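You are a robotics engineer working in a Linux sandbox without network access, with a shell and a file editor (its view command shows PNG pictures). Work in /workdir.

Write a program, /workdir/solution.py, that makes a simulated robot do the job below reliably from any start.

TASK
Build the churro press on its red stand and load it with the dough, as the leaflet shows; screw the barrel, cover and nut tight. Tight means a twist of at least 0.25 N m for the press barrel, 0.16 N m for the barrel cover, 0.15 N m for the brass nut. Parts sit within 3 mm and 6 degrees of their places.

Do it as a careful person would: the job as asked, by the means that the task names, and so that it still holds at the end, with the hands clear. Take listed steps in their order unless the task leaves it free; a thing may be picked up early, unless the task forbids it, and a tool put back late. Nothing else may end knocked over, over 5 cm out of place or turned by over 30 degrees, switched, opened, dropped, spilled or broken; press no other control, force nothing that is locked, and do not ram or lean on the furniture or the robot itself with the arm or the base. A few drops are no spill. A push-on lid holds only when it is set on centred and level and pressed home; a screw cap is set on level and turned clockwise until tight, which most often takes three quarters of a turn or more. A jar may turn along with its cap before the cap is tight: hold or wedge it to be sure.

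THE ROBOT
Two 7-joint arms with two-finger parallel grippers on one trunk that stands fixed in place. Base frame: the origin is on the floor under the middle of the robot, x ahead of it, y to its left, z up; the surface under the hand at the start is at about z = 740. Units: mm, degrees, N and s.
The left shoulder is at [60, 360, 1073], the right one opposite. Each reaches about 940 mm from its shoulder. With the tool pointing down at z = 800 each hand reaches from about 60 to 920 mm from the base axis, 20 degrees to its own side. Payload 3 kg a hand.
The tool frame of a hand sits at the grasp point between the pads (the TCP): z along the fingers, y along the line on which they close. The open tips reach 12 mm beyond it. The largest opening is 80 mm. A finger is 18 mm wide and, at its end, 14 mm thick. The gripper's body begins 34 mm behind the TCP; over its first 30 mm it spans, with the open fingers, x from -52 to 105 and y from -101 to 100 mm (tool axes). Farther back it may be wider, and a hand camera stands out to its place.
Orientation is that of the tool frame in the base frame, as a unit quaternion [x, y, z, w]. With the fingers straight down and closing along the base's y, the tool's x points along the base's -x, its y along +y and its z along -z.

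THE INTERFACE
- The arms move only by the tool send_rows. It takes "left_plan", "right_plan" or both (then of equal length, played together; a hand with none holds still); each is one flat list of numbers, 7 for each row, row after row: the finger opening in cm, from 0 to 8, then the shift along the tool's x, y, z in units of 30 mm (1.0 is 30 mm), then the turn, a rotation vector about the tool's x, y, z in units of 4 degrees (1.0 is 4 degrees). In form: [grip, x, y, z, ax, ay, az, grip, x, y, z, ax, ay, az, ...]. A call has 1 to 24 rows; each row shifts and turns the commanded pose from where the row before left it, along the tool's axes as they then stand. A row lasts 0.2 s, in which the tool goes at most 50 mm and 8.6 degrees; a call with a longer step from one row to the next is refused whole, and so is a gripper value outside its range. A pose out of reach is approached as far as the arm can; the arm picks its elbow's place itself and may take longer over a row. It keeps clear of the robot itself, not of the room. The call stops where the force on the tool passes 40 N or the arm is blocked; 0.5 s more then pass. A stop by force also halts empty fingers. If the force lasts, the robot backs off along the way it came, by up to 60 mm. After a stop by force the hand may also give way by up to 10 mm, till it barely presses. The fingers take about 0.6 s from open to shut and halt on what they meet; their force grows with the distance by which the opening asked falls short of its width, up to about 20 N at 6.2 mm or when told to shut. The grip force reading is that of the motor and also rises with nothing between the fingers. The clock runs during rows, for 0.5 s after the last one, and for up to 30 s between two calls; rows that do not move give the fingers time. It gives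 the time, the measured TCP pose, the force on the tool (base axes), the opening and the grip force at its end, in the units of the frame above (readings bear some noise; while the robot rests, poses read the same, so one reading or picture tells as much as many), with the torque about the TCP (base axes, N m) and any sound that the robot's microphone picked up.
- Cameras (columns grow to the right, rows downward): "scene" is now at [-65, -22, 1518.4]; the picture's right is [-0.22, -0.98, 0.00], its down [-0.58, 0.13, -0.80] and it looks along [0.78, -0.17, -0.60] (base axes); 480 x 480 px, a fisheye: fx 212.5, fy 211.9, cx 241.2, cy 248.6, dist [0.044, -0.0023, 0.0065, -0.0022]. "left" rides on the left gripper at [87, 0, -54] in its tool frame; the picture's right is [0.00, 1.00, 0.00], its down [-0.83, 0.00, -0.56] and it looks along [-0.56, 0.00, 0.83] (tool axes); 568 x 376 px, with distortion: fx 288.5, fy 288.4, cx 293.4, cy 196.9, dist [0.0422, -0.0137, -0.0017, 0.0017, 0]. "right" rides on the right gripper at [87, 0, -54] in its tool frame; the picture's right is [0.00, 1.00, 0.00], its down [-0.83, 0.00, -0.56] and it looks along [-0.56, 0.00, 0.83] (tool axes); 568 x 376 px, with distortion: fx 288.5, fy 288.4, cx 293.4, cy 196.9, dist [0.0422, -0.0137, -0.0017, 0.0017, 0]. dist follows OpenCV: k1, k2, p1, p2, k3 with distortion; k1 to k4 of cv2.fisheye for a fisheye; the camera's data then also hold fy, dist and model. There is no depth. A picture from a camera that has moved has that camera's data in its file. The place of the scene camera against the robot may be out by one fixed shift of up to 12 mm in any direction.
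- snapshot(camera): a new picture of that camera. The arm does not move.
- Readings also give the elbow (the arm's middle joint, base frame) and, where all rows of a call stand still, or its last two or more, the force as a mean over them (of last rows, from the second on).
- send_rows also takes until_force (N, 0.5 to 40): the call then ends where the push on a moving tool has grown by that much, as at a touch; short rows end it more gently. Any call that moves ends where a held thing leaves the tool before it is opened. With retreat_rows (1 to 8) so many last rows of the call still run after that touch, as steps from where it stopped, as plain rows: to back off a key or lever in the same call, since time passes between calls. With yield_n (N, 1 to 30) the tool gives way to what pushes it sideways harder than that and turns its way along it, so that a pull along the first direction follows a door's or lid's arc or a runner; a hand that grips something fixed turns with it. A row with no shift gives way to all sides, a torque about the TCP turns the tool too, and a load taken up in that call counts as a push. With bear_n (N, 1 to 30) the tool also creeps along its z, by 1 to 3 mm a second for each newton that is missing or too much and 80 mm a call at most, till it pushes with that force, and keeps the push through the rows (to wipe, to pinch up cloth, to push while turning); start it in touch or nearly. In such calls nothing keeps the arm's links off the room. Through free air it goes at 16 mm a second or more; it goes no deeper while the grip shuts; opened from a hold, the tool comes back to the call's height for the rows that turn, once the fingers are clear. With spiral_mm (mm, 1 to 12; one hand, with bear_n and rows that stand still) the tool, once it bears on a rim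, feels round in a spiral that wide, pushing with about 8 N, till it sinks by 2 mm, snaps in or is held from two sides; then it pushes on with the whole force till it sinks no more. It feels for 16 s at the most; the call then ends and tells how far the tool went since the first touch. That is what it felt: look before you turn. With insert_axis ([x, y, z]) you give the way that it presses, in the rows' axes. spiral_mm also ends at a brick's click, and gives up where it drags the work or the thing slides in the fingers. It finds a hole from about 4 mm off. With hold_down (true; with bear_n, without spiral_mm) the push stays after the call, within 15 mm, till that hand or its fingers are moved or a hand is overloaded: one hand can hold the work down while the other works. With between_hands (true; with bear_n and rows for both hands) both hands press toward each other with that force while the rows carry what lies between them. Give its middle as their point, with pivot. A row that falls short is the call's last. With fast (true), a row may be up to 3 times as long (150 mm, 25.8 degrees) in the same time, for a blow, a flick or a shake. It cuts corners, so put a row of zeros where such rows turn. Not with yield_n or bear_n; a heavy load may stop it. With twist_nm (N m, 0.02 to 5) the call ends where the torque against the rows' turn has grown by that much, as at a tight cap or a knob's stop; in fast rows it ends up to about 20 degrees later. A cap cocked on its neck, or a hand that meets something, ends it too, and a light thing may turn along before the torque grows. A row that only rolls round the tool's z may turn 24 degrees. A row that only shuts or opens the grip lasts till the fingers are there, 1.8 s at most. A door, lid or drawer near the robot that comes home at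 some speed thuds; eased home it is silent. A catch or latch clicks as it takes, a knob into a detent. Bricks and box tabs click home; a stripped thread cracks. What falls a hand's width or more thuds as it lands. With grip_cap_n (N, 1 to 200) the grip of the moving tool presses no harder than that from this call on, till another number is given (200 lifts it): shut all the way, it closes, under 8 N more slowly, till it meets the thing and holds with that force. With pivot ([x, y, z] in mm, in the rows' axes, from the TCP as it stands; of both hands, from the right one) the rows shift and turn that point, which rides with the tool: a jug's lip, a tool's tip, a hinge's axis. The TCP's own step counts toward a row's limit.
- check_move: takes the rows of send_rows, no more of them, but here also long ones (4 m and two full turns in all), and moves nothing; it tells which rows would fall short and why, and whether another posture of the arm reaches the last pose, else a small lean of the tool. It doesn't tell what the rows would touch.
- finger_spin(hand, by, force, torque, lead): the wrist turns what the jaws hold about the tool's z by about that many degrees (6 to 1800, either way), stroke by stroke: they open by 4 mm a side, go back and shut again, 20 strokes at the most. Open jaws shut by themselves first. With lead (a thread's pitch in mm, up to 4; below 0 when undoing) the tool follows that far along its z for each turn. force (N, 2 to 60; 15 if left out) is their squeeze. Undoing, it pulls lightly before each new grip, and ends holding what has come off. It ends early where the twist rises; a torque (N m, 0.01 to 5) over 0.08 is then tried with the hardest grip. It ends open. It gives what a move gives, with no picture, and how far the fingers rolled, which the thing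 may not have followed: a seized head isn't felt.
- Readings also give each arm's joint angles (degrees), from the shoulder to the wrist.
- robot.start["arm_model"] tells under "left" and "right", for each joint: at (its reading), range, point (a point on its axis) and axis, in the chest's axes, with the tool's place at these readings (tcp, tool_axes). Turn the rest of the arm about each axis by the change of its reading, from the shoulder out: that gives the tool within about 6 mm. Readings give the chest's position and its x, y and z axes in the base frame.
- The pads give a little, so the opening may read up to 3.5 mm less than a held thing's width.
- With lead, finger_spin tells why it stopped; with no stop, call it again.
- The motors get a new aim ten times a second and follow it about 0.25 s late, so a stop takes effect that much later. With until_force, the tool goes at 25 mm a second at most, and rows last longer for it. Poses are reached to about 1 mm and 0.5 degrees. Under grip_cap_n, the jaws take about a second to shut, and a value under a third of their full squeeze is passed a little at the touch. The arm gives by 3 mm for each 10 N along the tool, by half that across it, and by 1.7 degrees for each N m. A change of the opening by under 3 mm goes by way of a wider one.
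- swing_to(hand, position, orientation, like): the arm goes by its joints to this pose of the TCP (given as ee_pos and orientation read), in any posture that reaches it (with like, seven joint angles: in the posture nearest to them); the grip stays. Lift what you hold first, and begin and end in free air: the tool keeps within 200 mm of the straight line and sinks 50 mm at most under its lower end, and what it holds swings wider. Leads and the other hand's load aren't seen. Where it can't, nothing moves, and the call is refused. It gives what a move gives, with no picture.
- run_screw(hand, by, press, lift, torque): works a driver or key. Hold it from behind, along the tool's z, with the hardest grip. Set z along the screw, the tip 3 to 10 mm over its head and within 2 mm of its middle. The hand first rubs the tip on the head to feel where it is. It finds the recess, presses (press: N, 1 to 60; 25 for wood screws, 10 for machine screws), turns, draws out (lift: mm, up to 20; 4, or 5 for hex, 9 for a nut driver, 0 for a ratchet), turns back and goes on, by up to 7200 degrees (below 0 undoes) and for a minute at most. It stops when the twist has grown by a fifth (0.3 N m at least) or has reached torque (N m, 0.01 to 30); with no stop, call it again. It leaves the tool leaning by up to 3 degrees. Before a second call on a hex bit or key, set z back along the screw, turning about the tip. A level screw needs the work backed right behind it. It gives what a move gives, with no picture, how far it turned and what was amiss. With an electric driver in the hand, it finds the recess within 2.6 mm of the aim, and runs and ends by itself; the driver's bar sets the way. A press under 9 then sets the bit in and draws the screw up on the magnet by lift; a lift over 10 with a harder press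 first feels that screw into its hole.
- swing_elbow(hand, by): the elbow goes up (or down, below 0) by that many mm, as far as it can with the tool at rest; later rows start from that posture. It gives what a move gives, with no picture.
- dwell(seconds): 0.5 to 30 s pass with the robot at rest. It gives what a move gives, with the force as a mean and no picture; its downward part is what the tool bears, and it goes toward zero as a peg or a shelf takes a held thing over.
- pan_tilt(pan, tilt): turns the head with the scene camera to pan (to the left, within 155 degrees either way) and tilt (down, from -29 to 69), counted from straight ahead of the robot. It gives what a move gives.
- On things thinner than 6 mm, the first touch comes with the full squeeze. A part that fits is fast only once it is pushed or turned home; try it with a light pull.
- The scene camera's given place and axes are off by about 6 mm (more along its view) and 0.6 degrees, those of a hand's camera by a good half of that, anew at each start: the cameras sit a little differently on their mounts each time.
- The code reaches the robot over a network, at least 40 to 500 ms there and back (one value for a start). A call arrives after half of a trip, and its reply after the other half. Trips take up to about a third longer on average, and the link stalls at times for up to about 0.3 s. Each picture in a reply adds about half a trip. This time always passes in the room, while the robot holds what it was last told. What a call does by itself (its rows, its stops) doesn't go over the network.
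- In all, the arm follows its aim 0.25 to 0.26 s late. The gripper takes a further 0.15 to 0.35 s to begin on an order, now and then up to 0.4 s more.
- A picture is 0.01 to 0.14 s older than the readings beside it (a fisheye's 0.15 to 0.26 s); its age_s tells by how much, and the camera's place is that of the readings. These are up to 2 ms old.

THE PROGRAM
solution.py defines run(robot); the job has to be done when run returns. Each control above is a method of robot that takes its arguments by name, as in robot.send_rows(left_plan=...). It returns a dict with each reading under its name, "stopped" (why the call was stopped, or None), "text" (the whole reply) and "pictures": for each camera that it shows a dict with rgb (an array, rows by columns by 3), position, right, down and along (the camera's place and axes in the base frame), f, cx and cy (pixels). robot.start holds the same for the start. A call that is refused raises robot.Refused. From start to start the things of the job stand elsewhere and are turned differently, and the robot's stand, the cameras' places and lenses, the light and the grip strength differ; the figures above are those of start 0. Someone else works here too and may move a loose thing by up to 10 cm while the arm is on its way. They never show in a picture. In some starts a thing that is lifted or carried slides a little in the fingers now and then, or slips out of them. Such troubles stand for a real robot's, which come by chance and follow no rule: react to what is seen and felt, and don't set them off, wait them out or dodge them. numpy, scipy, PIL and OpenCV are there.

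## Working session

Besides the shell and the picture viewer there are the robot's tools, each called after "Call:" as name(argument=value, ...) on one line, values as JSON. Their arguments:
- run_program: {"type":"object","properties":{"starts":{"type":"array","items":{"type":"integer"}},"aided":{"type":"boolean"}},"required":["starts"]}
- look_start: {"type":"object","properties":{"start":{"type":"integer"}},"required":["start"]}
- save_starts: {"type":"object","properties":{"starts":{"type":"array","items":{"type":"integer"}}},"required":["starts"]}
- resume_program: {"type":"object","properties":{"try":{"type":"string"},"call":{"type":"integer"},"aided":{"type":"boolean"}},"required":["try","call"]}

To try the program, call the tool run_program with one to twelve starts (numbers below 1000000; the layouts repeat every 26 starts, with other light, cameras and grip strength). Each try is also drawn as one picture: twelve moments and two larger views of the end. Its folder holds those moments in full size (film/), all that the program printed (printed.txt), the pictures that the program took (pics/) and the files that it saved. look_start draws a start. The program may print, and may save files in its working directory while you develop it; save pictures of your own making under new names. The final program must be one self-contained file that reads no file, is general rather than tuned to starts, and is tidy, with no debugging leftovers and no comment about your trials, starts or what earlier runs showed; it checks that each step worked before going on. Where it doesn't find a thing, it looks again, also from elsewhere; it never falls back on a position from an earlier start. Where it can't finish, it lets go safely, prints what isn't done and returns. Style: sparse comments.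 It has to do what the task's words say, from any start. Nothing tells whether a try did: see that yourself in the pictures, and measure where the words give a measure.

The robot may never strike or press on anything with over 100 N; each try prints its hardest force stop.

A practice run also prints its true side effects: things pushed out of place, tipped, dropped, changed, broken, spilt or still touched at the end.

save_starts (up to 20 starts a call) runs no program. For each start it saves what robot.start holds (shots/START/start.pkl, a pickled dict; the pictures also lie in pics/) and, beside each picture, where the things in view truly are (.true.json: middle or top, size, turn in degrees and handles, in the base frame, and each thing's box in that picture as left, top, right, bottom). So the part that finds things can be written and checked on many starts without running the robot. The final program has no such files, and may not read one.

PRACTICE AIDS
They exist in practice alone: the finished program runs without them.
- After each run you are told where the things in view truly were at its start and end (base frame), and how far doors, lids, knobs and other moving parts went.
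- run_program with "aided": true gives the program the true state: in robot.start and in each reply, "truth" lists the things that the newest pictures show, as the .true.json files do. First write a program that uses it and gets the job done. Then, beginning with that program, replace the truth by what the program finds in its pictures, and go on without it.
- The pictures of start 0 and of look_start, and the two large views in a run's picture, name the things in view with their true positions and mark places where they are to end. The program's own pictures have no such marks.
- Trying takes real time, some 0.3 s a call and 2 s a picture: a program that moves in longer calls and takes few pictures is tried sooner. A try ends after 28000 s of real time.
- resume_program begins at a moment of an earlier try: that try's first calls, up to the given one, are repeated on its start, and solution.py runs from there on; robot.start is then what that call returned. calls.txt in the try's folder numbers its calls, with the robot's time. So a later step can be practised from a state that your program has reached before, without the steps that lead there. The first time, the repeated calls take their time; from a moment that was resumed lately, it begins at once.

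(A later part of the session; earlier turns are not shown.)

```bash
cd /workdir && cat src/c_vision.py
```

```text
# ---------------------------------------------------------------- seeing

def ramp(value, low, high):
    return np.clip((value - low) / (high - low), 0, 1)


def sample(image, pixels):
    pixels = pixels.astype(np.float32)
    return cv2.remap(image, pixels[..., 0], pixels[..., 1], cv2.INTER_LINEAR, borderMode=cv2.BORDER_REPLICATE)


def twist(pivot, motion):
    """The rigid motion by three shifts and three turns along the axes of the pivot frame."""
    return pivot.then(Frame(motion[:3], turn(motion[3:]))).then(pivot.inverse())


class Camera:
    """What has been learnt about a hand camera: the table's colour in it, and how it sits on its mount."""

    def __init__(self):
        self.table = None
        self.error = np.zeros(6)


class View:
    def __init__(self, camera, picture, tool, opening):
        self.camera, self.tool = camera, tool
        axes = np.array([picture[key] for key in ('right', 'down', 'along')], float).T
        self.nominal = Frame(np.array(picture['position'], float), Rotation.from_matrix(axes).as_matrix())
        self.focal, self.centre = vec(picture['f'], picture['fy']), vec(picture['cx'], picture['cy'])
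        self.dist = np.array(picture['dist'], float)
        self.hand = Body(Shape('hand', fingers(opening)), tool)
        self.rgb = cv2.GaussianBlur(np.float32(picture['rgb']), (0, 0), 0.7)
        self.limits = np.array(self.rgb.shape[1::-1]) - 1
        if camera.table is None:
            camera.table = np.median(self.tones()[40:260, 150:420], (0, 1))

    def tones(self):
        red, green, blue = np.log(self.rgb + 6).transpose(2, 0, 1)
        return np.dstack([red - green, green - blue, (red + green) / 2])

    @cached_property
    def tints(self):
        """For each colour, how much every pixel looks like it, judged against the table."""
        red, warm, light = (self.tones() - self.camera.table).transpose(2, 0, 1)
        yellow = warm - 1.3 * red
        wood = light[(np.abs(red) < 0.06) & (np.abs(yellow) < 0.06)]
        light = light - (np.median(wood) if len(wood) > 10000 else 0)
        return {RED: ramp(-yellow, 0.25, 0.75) * ramp(red - warm, 0.25, 0.5),
                ORANGE: ramp(red, 0.08, 0.4) * ramp(warm, -0.15, -0.03) * ramp(light, -1.2, -0.8),
                BRASS: ramp(yellow, 0.15, 0.5),
                GREY: ramp(-red, 0.03, 0.13) * ramp(-warm, 0.05, 0.2),
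                BROWN: np.maximum(ramp(-yellow, 0.03, 0.17), ramp(-light, 1.0, 1.4))
                * ramp(-red, -0.62, -0.45) * ramp(-light, 0.1, 0.35),
                CREAM: ramp(cv2.GaussianBlur(yellow, (0, 0), 0.8), 0.03, 0.1) * ramp(-yellow, -0.35, -0.25)}

    @cached_property
    def clear(self):
        """1 where the fingers are not in the way."""
        mask = np.ones(self.rgb.shape[:2], np.float32)
        for solid in self.hand.shape.solids:
            corners = np.vstack([solid.middle + solid.corners + end * solid.half * UP for end in (1, -1)])
            cv2.fillConvexPoly(mask, cv2.convexHull(np.int32(self.project(self.tool.points(corners)))), 0)
        return cv2.erode(mask, np.ones((9, 9)))

    @property
    def eye(self):
        return self.nominal.then(Frame(self.camera.error[:3], turn(self.camera.error[3:])))

    def project(self, points):
        local = self.eye.local(points)
        x, y = np.moveaxis(local[..., :2] / np.maximum(local[..., 2:], 1), -1, 0)
        k1, k2, p1, p2, k3 = self.dist
        r2 = np.minimum(x * x + y * y, 2.0)
        gain = 1 + r2 * (k1 + r2 * (k2 + r2 * k3)) + 2 * (p1 * y + p2 * x).clip(-0.02, 0.02)
        return np.stack([x * gain + p2 * r2, y * gain + p1 * r2], -1) * self.focal + self.centre

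    def shows(self, pixels, margin=3):
        return ((pixels > margin) & (pixels < self.limits - margin)).all(-1)

    def contour(self, bodies, others):
        """The visible edge points of the bodies, their normals in the picture, and the colours
        on both sides. Where only one side is on the bodies, the normal points off them."""
        eye = self.eye.pos
        points, along, corners = stacked(body.edges(eye) for body in bodies)
        across = np.cross(points - eye, along)
        keep = self.shows(self.project(points)) & (norm(across) > 0.3 * norm(points - eye))
        points, along, corners, across = points[keep], along[keep], corners[keep], unit(across[keep])
        rays = points - eye
        aside = across * np.maximum(0.5, norm(rays) / 500)[:, None]
        casts = cast([*bodies, *others, self.hand], eye, np.vstack([rays - aside, rays + aside]))
        depth, owner, colour = (values.reshape(2, -1) for values in casts)
        own = (owner >= 0) & (owner < len(bodies))
        gap = (1 - depth) * norm(rays)
        keep = (gap.min(0) < 1) & (own | (gap < 0)).all(0) & (own & (np.abs(gap) < 12)).any(0)
        keep &= (colour != HAND).all(0)
        flip = np.where(own[0] == own[1], colour[0] > colour[1], own[1])
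        across[flip], colour[:, flip] = -across[flip], colour[::-1, flip]
        proud = (corners * across).sum(1)
        points = points - across * (np.sign(proud) * np.maximum(np.abs(proud) - norm(corners) / 2 ** 0.5, 0))[:, None]
        points, along, across, colour = points[keep], along[keep], across[keep], colour[:, keep]
        pixels = self.project(points)
        normals = (self.project(points + 0.1 * along) - pixels) @ [[0, 1], [-1, 0]]
        normals *= np.sign((normals * (self.project(points + 0.1 * across) - pixels)).sum(1))[:, None]
        return Contour(points, pixels, unit(normals), *colour)

    def colour_steps(self, contour, reach):
        """For edges between two colours, how strongly the colour falls off at offsets along the normal."""
        offsets = np.arange(-reach - 2, reach + 2.1, 0.5)
        steps = np.zeros((len(contour.points), len(offsets) - 8))
        for colour, tint in self.tints.items():
            rows = (contour.inner == colour) & (contour.outer != colour)
            if rows.any():
                profile = sample(tint, contour.pixels[rows, None] + contour.normals[rows, None] * offsets[:, None])
                steps[rows] = (profile[:, :-8] - profile[:, 8:] + profile[:, 2:-6] - profile[:, 6:-2]) / 2
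        return offsets[4:-4], steps

    def light_steps(self, contour, reach):
        offsets = np.arange(-reach - 1, reach + 1.1, 0.5)
        profile = sample(self.rgb, contour.pixels[:, None] + contour.normals[:, None] * offsets[:, None])
        change = norm(profile[:, :-4] - profile[:, 4:]) / (norm(profile.mean(1))[:, None] + 30)
        return offsets[2:-2], change * 4

    def edge_offsets(self, contour, reach, fine):
        """How far each edge lies from where it should be, in pixels, and how far that can be trusted."""
        offsets, steps = (self.light_steps if fine else self.colour_steps)(contour, reach + 0.5)
        before, middle, after = steps[:, :-2], steps[:, 1:-1], steps[:, 2:]
        peaks = np.where((middle >= before) & (middle > after), middle, 0)
        best = np.arange(len(steps)), (peaks * (1 - 0.6 * np.abs(offsets[1:-1]) / reach)).argmax(1)
        bend = np.minimum(before[best] + after[best] - 2 * middle[best], -1e-6)
        return offsets[1:-1][best[1]] + (before[best] - after[best]) / bend / 4, ramp(peaks[best], 0.15, 0.6)

    def slopes(self, contour, pivot):
        """How each edge moves along its normal as the points are shifted and turned in the pivot frame."""
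        moved = self.project(contour.points + 0.1 * pivot.rot.T[:, None])
        shift = ((moved - contour.pixels) * contour.normals).sum(-1).T / 0.1
        return np.hstack([shift, np.radians(np.cross(pivot.local(contour.points), shift))])

    def evidence(self, body, others):
        """The sums and counts of outline points that show an edge, and of skin points with the right colour."""
        contour = self.contour([body], others)
        outline = (contour.inner < SHINY) & (contour.inner != contour.outer)
        edges = self.colour_steps(contour, 1.5)[1].max(1)[outline] if outline.any() else []
        points = body.frame.points(body.shape.skin)
        pixels, rays = self.project(points), points - self.eye.pos
        depth, owner, colour = cast([body, *others, self.hand], self.eye.pos, rays)
        seen = self.shows(pixels) & (owner == 0) & ((1 - depth) * norm(rays) < 0.5)
        skin = [sample(tint, pixels[None, seen & (colour == key)])[0] for key, tint in self.tints.items()
                if (seen & (colour == key)).any()]
        skin = np.concatenate(skin) if skin else []
        return vec(np.sum(ramp(np.array(edges), 0.1, 0.5)), len(edges), np.sum(ramp(np.array(skin), 0.1, 0.6)), len(skin))


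Contour = namedtuple('Contour', 'points pixels normals inner outer')
ROUGH = (14, 9, 6, 4)
FINE = (3, 2.5, 2, 2)
CLOSE = (5, 3, 2, 2)
ON_TABLE = vec(50, 50, 0.01, 0.01, 0.01, 50)


def measure(view, bodies, others, reach, fine):
    contour = view.contour(bodies, others)
    if not len(contour.points):
        return contour, np.zeros(0), np.zeros(0)
    return contour, *view.edge_offsets(contour, reach, fine)


def robust_step(slopes, offsets, trust, scale, drift, leeway):
    """A least-squares step that discounts stray edges and is held back by the leeway."""
    step = np.zeros(len(drift))
    for widen in (3, 2, 1.4, 1):
        weights = trust / (1 + ((offsets - slopes @ step) / (scale * widen)) ** 2) ** 2 / 4
        step = np.linalg.solve(slopes.T * weights @ slopes + np.diag(leeway ** -2.0),
                               slopes.T @ (weights * offsets) - drift / leeway ** 2)
    return step


def fit(bodies, views, others, leeway, rough=ROUGH, fine=FINE, pivot=None):
    """The rigid motion that lays the bodies' edges on those in the pictures."""
    pivot = pivot or Frame(bodies[0].middle, np.eye(3))
    drift, motion = np.zeros(6), Frame(np.zeros(3), np.eye(3))
    for reach, sharp in [(r, False) for r in rough] + [(r, True) for r in fine]:
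        here = Frame(motion.points(pivot.pos), pivot.rot)
        rows = []
        for view in views:
            contour, offsets, trust = measure(view, [b.moved(motion) for b in bodies], others, reach, sharp)
            rows.append((view.slopes(contour, here), offsets, trust))
        step = robust_step(*stacked(rows), reach / 2.5, drift, leeway)
        drift, motion = drift + step, twist(here, step).then(motion)
    return motion


def likeness(body, views, others):
    """How well the pictures bear the body out, from 0 to 1."""
    edges, outline, matches, skin = sum(view.evidence(body, others) for view in views)
    return edges / (outline + 8) * np.sqrt(matches / (skin + 3))


def crispness(body, views, others):
    """The share of the body's edges on which the pictures have an edge, whatever its colours."""
    trust = np.concatenate([measure(view, [body], others, 1.5, True)[2] for view in views])
    return trust.sum() / (len(trust) + 8)


def coverage(body, views, others):
    """The share of the body's visible skin that has the right colour."""
    matches, skin = sum(view.evidence(body, others) for view in views)[2:]
    return matches / (skin + 8)


def agreement(body, views, others):
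    return likeness(body, views, others) + crispness(body, views, others)


def credence(body, views, others):
    """Stricter than agreement: both the colours and the edges have to suit."""
    return np.sqrt(likeness(body, views, others) * crispness(body, views, others))


def calibrate(bodies, views):
    """Finds how the cameras sit on their mounts from bodies that they saw from several sides."""
    cameras = list({id(view.camera): view.camera for view in views}.values())
    leeway = vec(*[[3, 3, 4, 0.5, 0.5, 0.5]] * len(cameras), *[ON_TABLE] * len(bodies))
    for reach, sharp in [(6, False), (4, False), (3, True), (2, True), (2, True)]:
        rows = []
        for number, body in enumerate(bodies):
            for view in views:
                contour, offsets, trust = measure(view, [body], [b for b in bodies if b is not body], reach, sharp)
                slopes = np.zeros((len(offsets), len(cameras) + len(bodies), 6))
                slopes[:, cameras.index(view.camera)] = -view.slopes(contour, view.eye)
                slopes[:, len(cameras) + number] = view.slopes(contour, Frame(body.middle, np.eye(3)))
                rows.append((slopes.reshape(len(offsets), len(leeway)), offsets, trust))
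        drift = vec(*[camera.error for camera in cameras], np.zeros(6 * len(bodies)))
        steps = robust_step(*stacked(rows), reach / 2.5, drift, leeway).reshape(-1, 6)
        for camera, step in zip(cameras, steps):
            camera.error = camera.error + step
        bodies = [b.moved(twist(Frame(b.middle, np.eye(3)), step)) for b, step in zip(bodies, steps[len(cameras):])]
    return bodies


# ---------------------------------------------------------------- finding things

CELL = 3.0
WORKTOP = np.array([[270.0, -690], [970, 690]])
LOOSE = vec(50, 50, 8, 12, 12, 50)
SNUG = vec(1.5, 1.5, 0.01, 0.01, 0.01, 20)


def resting(shape, rot, spot, floor=TABLE):
    """The shape turned by rot, with its middle over the spot and its lowest point on the floor."""
    middle = rot @ UP * shape.height / 2
    return Body(shape, Frame(vec(spot[:2] - middle[:2], floor - (shape.cloud @ rot[2]).min()), rot))


def attitudes(shape):
    """The ways in which a thing may come to rest."""
    return [np.eye(3)] + {DOUGH: [about_y(90)], BARREL: [about_y(90)], PLUNGER: [about_y(99)]}.get(shape, [])


def overhead(views, colour, height, area):
    """The share of the pictures that show the colour at each cell of a level plane."""
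    axes = [np.arange(low, high, CELL) for low, high in area.T]
    points = np.stack(np.meshgrid(*axes, [height], indexing='ij'), -1)[:, :, 0]
    total = weight = 0
    for view in views:
        pixels = view.project(points)
        clear = view.shows(pixels) * sample(view.clear, pixels)
        total, weight = total + clear * sample(view.tints[colour], pixels), weight + clear
    return points, np.float32(total / (weight + 0.3))


def stencil(body):
    """The coloured top of a body over the origin as a filter, and the height of that top."""
    half = int(body.shape.size / CELL) + 6
    cells = np.moveaxis(np.mgrid[-half:half + 1, -half:half + 1, :1], 0, -1).reshape(-1, 3) * CELL
    eye = UP * 1e5
    depth, _, colour = cast([body], eye, cells + UP * TABLE - eye)
    inside = (colour == body.shape.colour).reshape(2 * half + 1, -1)
    around = ndimage.binary_dilation(inside, iterations=5) & (colour == NOTHING).reshape(inside.shape)
    height = np.median(eye[2] + depth[inside.ravel()] * (TABLE - eye[2]))
    return np.float32(inside / inside.sum() - 0.7 * around / around.sum()), height


def proposals(shape, rot, views, area, count, yaws=None, floor=TABLE):
    """The places where the colours in the pictures best suit the shape lying as rot says."""
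    if yaws is None:
        yaws = range(0, 180 if shape.period else 360, 12) if shape.period or abs(rot[2, 2]) < 0.9 else [0]
    kernel, height = stencil(resting(shape, rot, np.zeros(2)))
    points, plan = overhead(views, shape.colour, height + floor - TABLE, area)
    centre = (len(kernel) // 2,) * 2
    scores = np.array([cv2.filter2D(plan, -1, cv2.warpAffine(kernel, cv2.getRotationMatrix2D(centre, yaw, 1), kernel.shape),
                                    borderType=cv2.BORDER_CONSTANT) for yaw in yaws])
    best = scores.max(0)
    peaks = np.argwhere((best == ndimage.maximum_filter(best, 9)) & (best > 0.06))
    peaks = sorted(map(tuple, peaks), key=lambda cell: -best[cell])[:count]
    return [(best[cell], resting(shape, about_z(yaws[scores.argmax(0)[cell]]) @ rot, points[cell], floor)) for cell in peaks]


def neighbours(body, others, gap=0.0):
    return [other for other in others if other.shape is not body.shape
            and norm(other.middle - body.middle) < other.shape.size + body.shape.size + gap]


def overlaps(body, others, depth, share=0.12):
    """Whether the body and one of the others reach into each other that deep or that widely."""
    gaps = [a.distance(b.cloud) for other in neighbours(body, others) for a, b in ((body, other), (other, body))]
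    return any(gap.min() < -depth or (gap < -1.5).mean() > share for gap in gaps)


def rise_under(body, others, slack):
    """The thickness of the board or the stand's plate if the body's middle is over it, give or take the slack."""
    plates = [(other.shape.solids[0], other.frame.local(body.middle)) for other in others
              if other.shape in (BOARD, STAND) and body.shape.size < other.shape.size]
    return max((2 * plate.half[2] for plate, spot in plates if plate.distance(vec(spot[:2], plate.middle[2])) < slack), default=0)


def supported(body, others):
    return resting(body.shape, body.frame.rot, body.middle, TABLE + rise_under(body, others, 6))


def refined(body, views, others, leeway=ON_TABLE, **options):
    return body.moved(fit([body], views, others, leeway, **options))


def freely_refined(body, views, others):
    for rough in (9, 6, 4), (6, 4):
        body = refined(body, views, others, LOOSE, rough=rough)
    return body


def tempered(motion, body, share):
    """The body's motion, cut down to that share where it is small enough to be an error of sight."""
    shift = motion.points(body.middle) - body.middle
    if norm(shift) > 2.5 or abs(motion.yaw) > 3:
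        return motion
    return twist(Frame(body.middle, np.eye(3)), share * vec(shift, rotvec(motion.rot)))


def settled(body, views, others):
    """The body refitted: flat on its support, unless it leans on a neighbour."""
    flat = refined(supported(body, others), views, others)
    if not overlaps(flat, others, 1.5):
        return flat
    free = freely_refined(flat, views, others)
    plausible = free.cloud[:, 2].min() > TABLE - 3 and not overlaps(free, others, 4)
    return free if plausible and agreement(free, views, others) > agreement(flat, views, others) + 0.05 else flat


def candidates(shape, rots, views, others, area):
    """Places worth a closer look, the likeliest first, each with the views that show it."""
    found = []
    for rot in rots:
        for score, body in proposals(shape, rot, views, area, 15):
            seen = [view for view in views if view.shows(view.project(body.middle), -20)]
            sight = sum((unit(view.eye.pos - body.middle) for view in seen), 1e-3 * UP)
            levels = [body.shifted(sight / sight[2] * rise) for rise in {0, rise_under(body, others, 25)}]
            found += [(score, level, seen) for level in levels if seen and not overlaps(level, others, 10, 0.2)]
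    return [entry[1:] for entry in sorted(found, key=lambda entry: -entry[0])]


def search(shape, rots, views, others, area, tries):
    """How well the pictures bear out the best body of that shape, and that body."""
    best = 0.0, None
    for start, seen in candidates(shape, rots, views, others, area)[:tries * len(rots)]:
        for yaw in (0, 45, 90, 135) if shape is DOUGH and start.frame.lean > 45 else (0,):
            body = start.moved(twist(Frame(start.middle, np.eye(3)), vec(0, 0, 0, 0, 0, yaw)))
            body = supported(refined(body, seen, others, rough=(12, 8, 5), fine=(3, 2)), others)
            match = credence(body, seen, others)
            if match > 0.3 and len(seen) > 1 and shape in STEPS and overlaps(body, others, 1.5):
                body = settled(body, seen, others)
                match = credence(body, seen, others)
            best = max(best, (match * (not overlaps(body, others, 8)), body), key=lambda entry: entry[0])
            if best[0] > 0.72:
                return best
            if match < 0.12:
                break
    return best


def rough_calibration(views):
    """A first calibration, from the standing things that stand out even while the views disagree."""
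    bodies = []
    for shape in STAND, BARREL, COLLAR, COVER, HANDLE, RING, NOZZLE:
        match, body = search(shape, [np.eye(3)], views, bodies, WORKTOP, 2)
        bodies += [body] if match > 0.25 else []
    if bodies:
        calibrate(bodies, views)


def presence(body, views, others):
    """Over 1 if the pictures show a part on the press. Grey ones go by their edges, the dough by its top."""
    if body.shape in (COLLAR, PLUNGER):
        return crispness(body, views, others) / 0.42
    if body.shape is DOUGH:
        return coverage(body, views, others) / 0.24
    return likeness(body, views, others) / 0.3


def find_leaflet(views):
    area = np.array([[700.0, -600], [1100, 600]])
    feet = proposals(LEAFLET_FOOT, np.eye(3), views, area, 1, range(-20, 21, 2))
    return [Body(LEAFLET, Frame(foot.frame.pos, foot.frame.rot @ about_y(27))) for _, foot in feet]


class Scene:
    """Where everything is believed to be. The stand and the parts mounted on it move as one."""
    BY_SIZE = [STAND, BOARD, BARREL, COLLAR, COVER, HANDLE, PLUNGER, RING, DOUGH, NOZZLE, NUT]

    def __init__(self):
        self.bodies = {}
        self.mounted = []

    def others(self, *shapes):
        return [body for shape, body in self.bodies.items() if shape not in shapes]

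    @property
    def missing(self):
        return [shape for shape in self.BY_SIZE if shape not in self.bodies]

    @property
    def loose(self):
        return [part for part in STEPS if part in self.bodies and part not in self.mounted]

    @property
    def top(self):
        return max(self.bodies[shape].frame.pos[2] + shape.height for shape in [STAND, *self.mounted])

    def on_axis(self, height):
        return vec(self.bodies[COLLAR if self.mounted else STAND].frame.pos[:2], TABLE + height)

    def seated(self, part):
        return Body(part, Frame(self.on_axis(part.seat - part.sink), self.bodies[STAND].frame.rot))

    def move(self, shapes, motion):
        for shape in shapes:
            self.bodies[shape] = self.bodies[shape].moved(motion)

    def find(self, shape, views, area=WORKTOP, least=0.55):
        carried = self.mounted if shape is STAND else []
        match, body = search(shape, attitudes(shape), views, self.others(shape, *carried), area, 6)
        if match < least:
            return False
        if carried:
            self.move(carried, body.frame.then(self.bodies[STAND].frame.inverse()))
        self.bodies[shape] = body
        return True

    def find_all(self, views):
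        if STAND not in self.bodies:
            rough_calibration(views)
        if LEAFLET not in self.bodies:
            self.bodies.update({LEAFLET: body for body in find_leaflet(views)})
        for shape in self.missing:
            self.find(shape, views, least=0.4 if shape is BOARD else 0.52)

    def calibrate(self, views):
        shapes = [shape for shape in self.bodies if shape is not LEAFLET]
        self.bodies.update(zip(shapes, calibrate([self.bodies[shape] for shape in shapes], views)))
        for part in self.loose:
            self.bodies[part] = settled(self.bodies[part], views, self.others(part))

    def find_nearby(self, shape, view):
        area = self.bodies[shape].middle[:2] + [[-170 - shape.size], [170 + shape.size]]
        return self.find(shape, [view], np.clip(area, *WORKTOP))

    def track(self, part, view):
        """Refits a loose part from close by, and tells whether it was found."""
        body, others = self.bodies[part], self.others(part)
        motions = [fit([body], [view], others, ON_TABLE, *reaches) for reaches in (((), CLOSE), ((20, 12, 7, 4), FINE))]
        scores = [agreement(body.moved(motion), [view], others) for motion in motions]
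        if max(scores) > 0.8:
            self.move([part], tempered(motions[np.argmax(scores)], body, 0.5))
            return True
        return self.find_nearby(part, view)

    def track_load(self, body, view):
        """Enters a held part, lower down if it is a long one that has slid in the fingers."""
        if body.shape in (BARREL, PLUNGER):
            others = self.others(body.shape)
            trials = [body.shifted(-UP * slid) for slid in range(0, 26, 2)]
            scores = [agreement(refined(trial, [view], others, SNUG / 2, rough=(), fine=(4, 2)), [view], others) for trial in trials]
            body = trials[np.argmax(scores) if max(scores) > max(scores[:3]) + 0.25 else 0]
        self.bodies[body.shape] = body
        return body

    def track_press(self, view):
        """Follows the press if it has shifted, and tells whether the picture agrees with where it is."""
        press = [STAND, *self.mounted]
        stand = self.bodies[STAND]
        if view.evidence(stand, self.others(STAND))[1] < 25:
            return True
        motion = fit([self.bodies[shape] for shape in press[:2]], [view], self.others(*press[:2]), ON_TABLE)
        if likeness(stand.moved(motion), [view], self.others(STAND)) < 0.3:
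            return self.find_nearby(STAND, view)
        self.move(press, tempered(motion, stand, 0.3))
        return True

    def notice_changes(self, view, *ignored):
        """Looks for the loose parts that should show in the picture and do not."""
        for part in self.loose:
            _, _, matches, skin = view.evidence(self.bodies[part], self.others(part))
            if part not in ignored and skin > 25 and matches < 0.2 * skin:
                self.find_nearby(part, view)

    def handle_on_press(self, views):
        """The mounted handle, turned as the pictures show it."""
        others, spot = self.others(HANDLE), self.on_axis(HANDLE.seat)
        trials = [Body(HANDLE, Frame(spot, about_z(yaw))) for yaw in range(0, 180, 6)]
        return refined(max(trials, key=lambda body: coverage(body, views, others)), views, others, SNUG)

    def enter_mounted(self, body):
        part, place = body.shape, self.seated(body.shape)
        if part is HANDLE:
            place = Body(part, Frame(place.frame.pos, about_z(body.frame.yaw)))
        if part is COLLAR:
            place = place.shifted(vec((body.middle - place.middle)[:2] * 2 / 3, 0))
        self.bodies[part] = place
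        if part not in self.mounted:
            self.mounted.append(part)

    def confirm(self, part, views):
        """Enters the part as mounted if the pictures show it in its place, and tells whether they do."""
        place, others = self.seated(part), self.others(part)
        if part is HANDLE:
            body = self.handle_on_press(views)
        elif part in (COLLAR, DOUGH, PLUNGER):
            body = refined(place, views, others, ON_TABLE if part is COLLAR else SNUG / 2, rough=(), fine=CLOSE)
        else:
            body = refined(place, views, others, rough=(12, 8, 5))
        if part is NOZZLE:
            body = refined(body, views, others, vec(5, 5, 1.5, 8, 8, 0.01), rough=(6, 4))
        if presence(body, views, others) < 1 or norm(body.middle - place.middle) > 3.5 or body.frame.lean > 3.5:
            return False
        self.enter_mounted(body.shifted((self.bodies.get(part, body).middle - body.middle) / 2))
        return True

    def find_on_press(self, part, views):
        """Enters the part if the pictures show it on the press: as mounted if it is in its place, else as loose."""
        self.mounted = [other for other in self.mounted if other is not part]
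        self.bodies.pop(part, None)
        if part is PLUNGER and self.confirm(part, views):
            return
        place, others = self.seated(part), self.others()
        area = place.middle[:2] + [[-40 - part.size], [40 + part.size]]
        trials = [place, place.shifted(UP * min(part.sink, 6))] + [
            body for rot, floor in product(attitudes(part), np.linspace(TABLE + part.seat, self.top, 3))
            for _, body in proposals(part, rot, views, area, 1, floor=floor)]
        trials = [freely_refined(refined(body, views, others), views, others) for body in trials]
        scores = [agreement(body, views, others) * (not overlaps(body, others, 8, 1)) for body in trials]
        if max(scores) < 0.85:
            self.confirm(part, views)
            return
        body = self.bodies[part] = trials[np.argmax(scores)]
        off, slack = body.middle - place.middle, 3 * (part in (DOUGH, PLUNGER))
        if norm(off[:2]) < 2.5 + slack and off[2] < 2 + slack + 6 * bool(part.thread) and body.frame.lean < 3.5 + 2 * slack:
            self.enter_mounted(body)
```

```bash
cd /workdir && cat src/d_motion.py
```

```text
# ---------------------------------------------------------------- the arms

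LINK_RADIUS = 68.0


def span(load):
    """How wide a body in the tool's frame is between the pads."""
    x, y, z = load.cloud.T
    return 2 * np.abs(y[(np.abs(x) < 10) & (np.abs(z) < 12.5)]).max(initial=0)


def line(start, *goals, speed=20.0, spin=7.5):
    """Poses from the start through the goals, easing in and out of each leg."""
    poses = []
    for last, goal in zip((start, *goals), goals):
        count = max(norm(goal.pos - last.pos) / speed, np.hypot(goal.yaw - last.yaw, goal.tilt - last.tilt) / spin)
        steps = np.array([0.6, *[1] * int(np.ceil(count - 1)), 0.4, 0] if count > 1 else [1])
        poses += [last.towards(goal, t) for t in np.cumsum(steps) / steps.sum()]
    return poses


def roll(start, goal, spin):
    """Poses that turn the tool about the vertical; one that points straight down may do so fast."""
    upright = abs(start.tilt) + abs(goal.tilt) < 0.01 and norm(goal.pos[:2] - start.pos[:2]) < 0.01
    return line(start, goal, spin=spin if upright else min(spin, 8))


class Link:
    """Passes calls to the robot and keeps its latest readings."""

    def __init__(self, robot):
        self.robot = robot
        self.now = robot.start

    def __call__(self, control, **arguments):
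        try:
            reply = getattr(self.robot, control)(**arguments)
        except self.robot.Refused as refusal:
            raise Trouble(f'{control} was refused: {refusal}') from None
        if 'left_ee_pos' in reply:
            self.now = reply
        return reply


class Kinematics:
    def __init__(self, start, name):
        model = start['arm_model'][name]
        self.side = 1 if name == 'left' else -1
        self.zero, self.limits = np.array(model['at']), np.array(model['range'])
        self.points = np.array(model['point']) + start['chest position']
        self.axes = np.array(model['axis']) / norm(model['axis'])[:, None]
        self.tool = Frame(np.array(model['tcp']) + start['chest position'], np.array(model['tool_axes']).T)
        self.shoulder = self.points[0]

    def forward(self, joints):
        """For each posture, the tool's place and axes, and a point on every joint with its axis."""
        angles = np.radians(joints - self.zero)[..., None, None]
        cross = np.cross(np.eye(3), self.axes[:, None])
        turns = np.eye(3) + np.sin(angles) * cross + (1 - np.cos(angles)) * (cross @ cross)
        for i in range(1, 7):
            turns[:, i] = turns[:, i - 1] @ turns[:, i]
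        links = np.diff([*self.points, self.tool.pos], axis=0)
        chain = self.shoulder + np.cumsum(np.einsum('nkij,kj->nki', turns, links), 1)
        points = np.concatenate([np.tile(self.shoulder, (len(joints), 1, 1)), chain[:, :-1]], 1)
        return chain[:, -1], turns[:, -1] @ self.tool.rot, points, np.einsum('nkij,kj->nki', turns, self.axes)

    def heading(self, pos):
        return bearing(pos - self.shoulder)

    def solve(self, poses):
        """Joint angles near the usual posture, and whether they reach each pose."""
        pos = np.array([p.pos for p in poses])
        rot = np.array([p.frame.rot for p in poses])
        heading = np.array([self.heading(p.pos) for p in poses])
        seed = np.tile([0.0, 15, 0, 110, 0, 55, 0], (len(poses), 1))
        seed[:, 0] = -self.side * heading * 0.7
        seed[:, 2] = -self.side * heading * 0.3
        seed[:, 6] = self.side * (np.array([p.yaw for p in poses]) - heading)
        low, high = self.limits.T + [[6], [-6]]
        low[3] = 36
        joints = np.clip(seed, low, high)
        for pull in [0.02] * 10 + [0.0] * 8:
            at, axes_at, points, axes = self.forward(joints)
            error = np.hstack([(pos - at) / 4, np.degrees(np.cross(axes_at, rot, axis=1).sum(2)) / 2])
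            jac = np.concatenate([np.radians(np.cross(axes, at[:, None] - points)) / 4, axes], 2)
            step = np.linalg.solve(jac @ jac.transpose(0, 2, 1) + (pull + 0.003) * np.eye(7),
                                   jac @ error[..., None] + pull * (seed - joints)[..., None])[..., 0]
            step *= np.minimum(1, 25 / (np.abs(step).max(1, keepdims=True) + 1e-9))
            joints = np.clip(joints + step, low, high)
        same_winding = np.abs(joints[:, 6] - seed[:, 6]) < 110
        return joints, (norm(error) < 0.3) & same_winding

    def strain(self, joints, tilts):
        """How awkward each posture is, about 0 in the middle of the ranges. A tilted tool needs a bent wrist."""
        bend = joints[:, 5] - np.interp(np.abs(tilts), (0, 25), (-33, 8))
        room = np.minimum(joints - self.limits[:, 0], self.limits[:, 1] - joints)
        room[:, 3] = np.minimum(room[:, 3] + 10, joints[:, 3] - 22)
        room[:, 5] = np.minimum(room[:, 5], bend + 5)
        cost = (np.maximum(0, 1 - room / 40) ** 2).sum(1) * 2 + (joints[:, 4] / 200) ** 2
        return np.where(bend > 8, cost, np.inf)

    def limbs(self, joints):
        """For each posture, points along the middle of the links. The forearm bulges on its inner side."""
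        pos, rot, points, axes = self.forward(joints)
        chain = np.concatenate([points[:, [2, 3, 5]], (pos - 207 * rot[:, :, 2])[:, None]], 1)
        forearm = [points[:, 5:6] + self.side * (back * axes[:, 4:5] - inward * axes[:, 5:6])
                   for back, inward in ((0, 65), (55, 65), (110, 60), (165, 45), (220, 20), (280, 0))]
        return np.concatenate([chain[:, :-1] * (1 - t) + chain[:, 1:] * t for t in np.linspace(0, 1, 7)] + forearm, 1)

    def cloud(self, joints, tool, opening):
        directions = unit(np.moveaxis(np.mgrid[-1:2, -1:2, -1:2], 0, -1).reshape(-1, 3))
        links = self.limbs(joints[None])[0][:, None] + LINK_RADIUS * directions
        return np.vstack([links.reshape(-1, 3), tool.points(Shape('hand', PALM + fingers(opening)).cloud)])


class Arm:
    def __init__(self, link, name):
        self.link, self.name = link, name
        self.kin = Kinematics(link.robot.start, name)
        self.side = self.kin.side
        self.rest = Pose(vec(450, self.side * 520, 1100), 0.0)
        self.rest_cloud = self.kin.cloud(self.kin.solve([self.rest])[0][0], self.rest.frame, 80)
        self.load = None
        self.busy = False
        self.jaws = min(self.opening, 80.0)
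        self.sync()

    def read(self, key):
        return np.array(self.link.now[f'{self.name}_{key}'], float)

    @property
    def frame(self):
        return Frame(self.read('ee_pos'), Rotation.from_quat(self.read('orientation')).as_matrix())

    @property
    def pose(self):
        pos, rot = self.frame
        wound = self.kin.heading(pos) + self.side * self.read('joint angles')[6]
        yaw = wound + wrap(bearing(rot[:, 1]) - 90 - wound)
        return Pose(pos, yaw, float(np.degrees(np.arctan2(rot[2, 0], -rot[2, 2]))))

    @property
    def opening(self):
        return float(self.read('opening'))

    @property
    def held(self):
        return self.load.moved(self.frame)

    @property
    def dropped(self):
        return self.load is not None and self.opening < max(3, span(self.load) - 14)

    @property
    def cloud(self):
        return self.kin.cloud(self.read('joint angles'), self.frame, self.opening)

    def sync(self):
        self.aim, self.aim_frame = self.pose, self.frame

    def call(self, control, **arguments):
        """Carries out a move and returns why it stopped, if it did."""
        try:
            reply = self.link(control, **arguments)
        except Trouble:
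            self.sync()
            raise
        stop = reply['stopped'] or next((words for words in ('out of reach', 'leant on') if words in reply['text']), None)
        if stop or 'bear_n' in arguments:
            self.sync()
        if self.dropped:
            raise Trouble(f'the {self.load.shape.name} slipped out of the fingers')
        return stop

    def send(self, steps, **options):
        """Plays one row for each step, a pose or a finger opening, and returns why it stopped, if it did."""
        for first in range(0, len(steps), 24):
            rows = []
            for step in steps[first:first + 24]:
                if isinstance(step, Pose):
                    change = self.aim_frame.inverse().then(step.frame)
                    rows += [self.jaws / 10, *change.pos / 30, *rotvec(change.rot) / 4]
                    self.aim, self.aim_frame = step, step.frame
                else:
                    self.jaws = float(np.clip(step, 0, 80))
                    rows += [self.jaws / 10, 0, 0, 0, 0, 0, 0]
            stop = self.call('send_rows', **{f'{self.name}_plan': [float(v) for v in rows]}, **options)
            if stop:
                return stop
        return None

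    def play(self, steps):
        stop = self.send(steps)
        if stop:
            raise Trouble(f'the {self.name} arm was held up: {stop}')

    def move(self, *goals, speed=20.0):
        self.play(line(self.aim, *goals, speed=speed))

    def open(self, opening):
        for _ in range(3):
            self.send([opening])
            if self.opening > self.jaws - 3:
                return
        raise Trouble(f'the {self.name} hand does not open')

    def arrive(self):
        """Takes up the aimed pose afresh in the planned posture, by swings too small to stray."""
        goal = self.aim
        wanted = self.kin.solve([goal])[0][0]
        for _ in range(5):
            joints = self.read('joint angles')
            drift = np.abs(wanted - joints).max()
            if drift < 10 and self.pose.near(goal, 1.0, 0.6):
                return
            stop = self.call('swing_to', hand=self.name, position=goal.pos.tolist(),
                             orientation=Rotation.from_matrix(goal.frame.rot).as_quat().tolist(),
                             like=(joints + (wanted - joints) * min(1, 20 / drift)).tolist())
            if stop:
                raise Trouble(f'the {self.name} arm was held up: {stop}')
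            self.aim, self.aim_frame = goal, goal.frame
            if drift < 20:
                return

    def settle(self, goal):
        """Goes to a goal close by, correcting by the measured pose."""
        self.move(goal)
        if norm(self.pose.pos[:2] - goal.pos[:2]) > 1:
            self.aim = goal._replace(pos=0.7 * self.pose.pos + 0.3 * goal.pos)
            self.aim_frame = self.aim.frame
            self.move(goal)

    def feel(self, goal, force, slowest=4.5):
        """Nears the goal slowly and tells whether it met something. One stop alone may be noise."""
        last = None
        while True:
            left = [norm(goal.pos - self.aim.pos) + 1e-6]
            while left[-1] > 0:
                left.append(max(0, left[-1] - np.clip(left[-1] / 7, slowest, 4.5 if last is None else 3)))
            if not self.send([goal.towards(self.aim, rest / left[0]) for rest in left[1:]], until_force=force):
                return False
            if last is not None and norm(self.aim.pos - last) < 1:
                return True
            last, slowest = self.aim.pos, min(slowest, 2)

    def bear_down(self, poses, force, **options):
        self.send(poses, bear_n=force, insert_axis=(-self.aim.frame.rot[2]).tolist(), **options)

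    def wiggle(self):
        """Circles under a light push, for the load to slip off a rim."""
        centre = self.aim.raised(-1.2)
        offsets = [about_z(45 * turns) @ [min(3, 0.6 + turns / 7), 0, 0] for turns in range(21)]
        self.play([centre, *map(centre.shifted, offsets), centre, centre.raised(1.2)])
```

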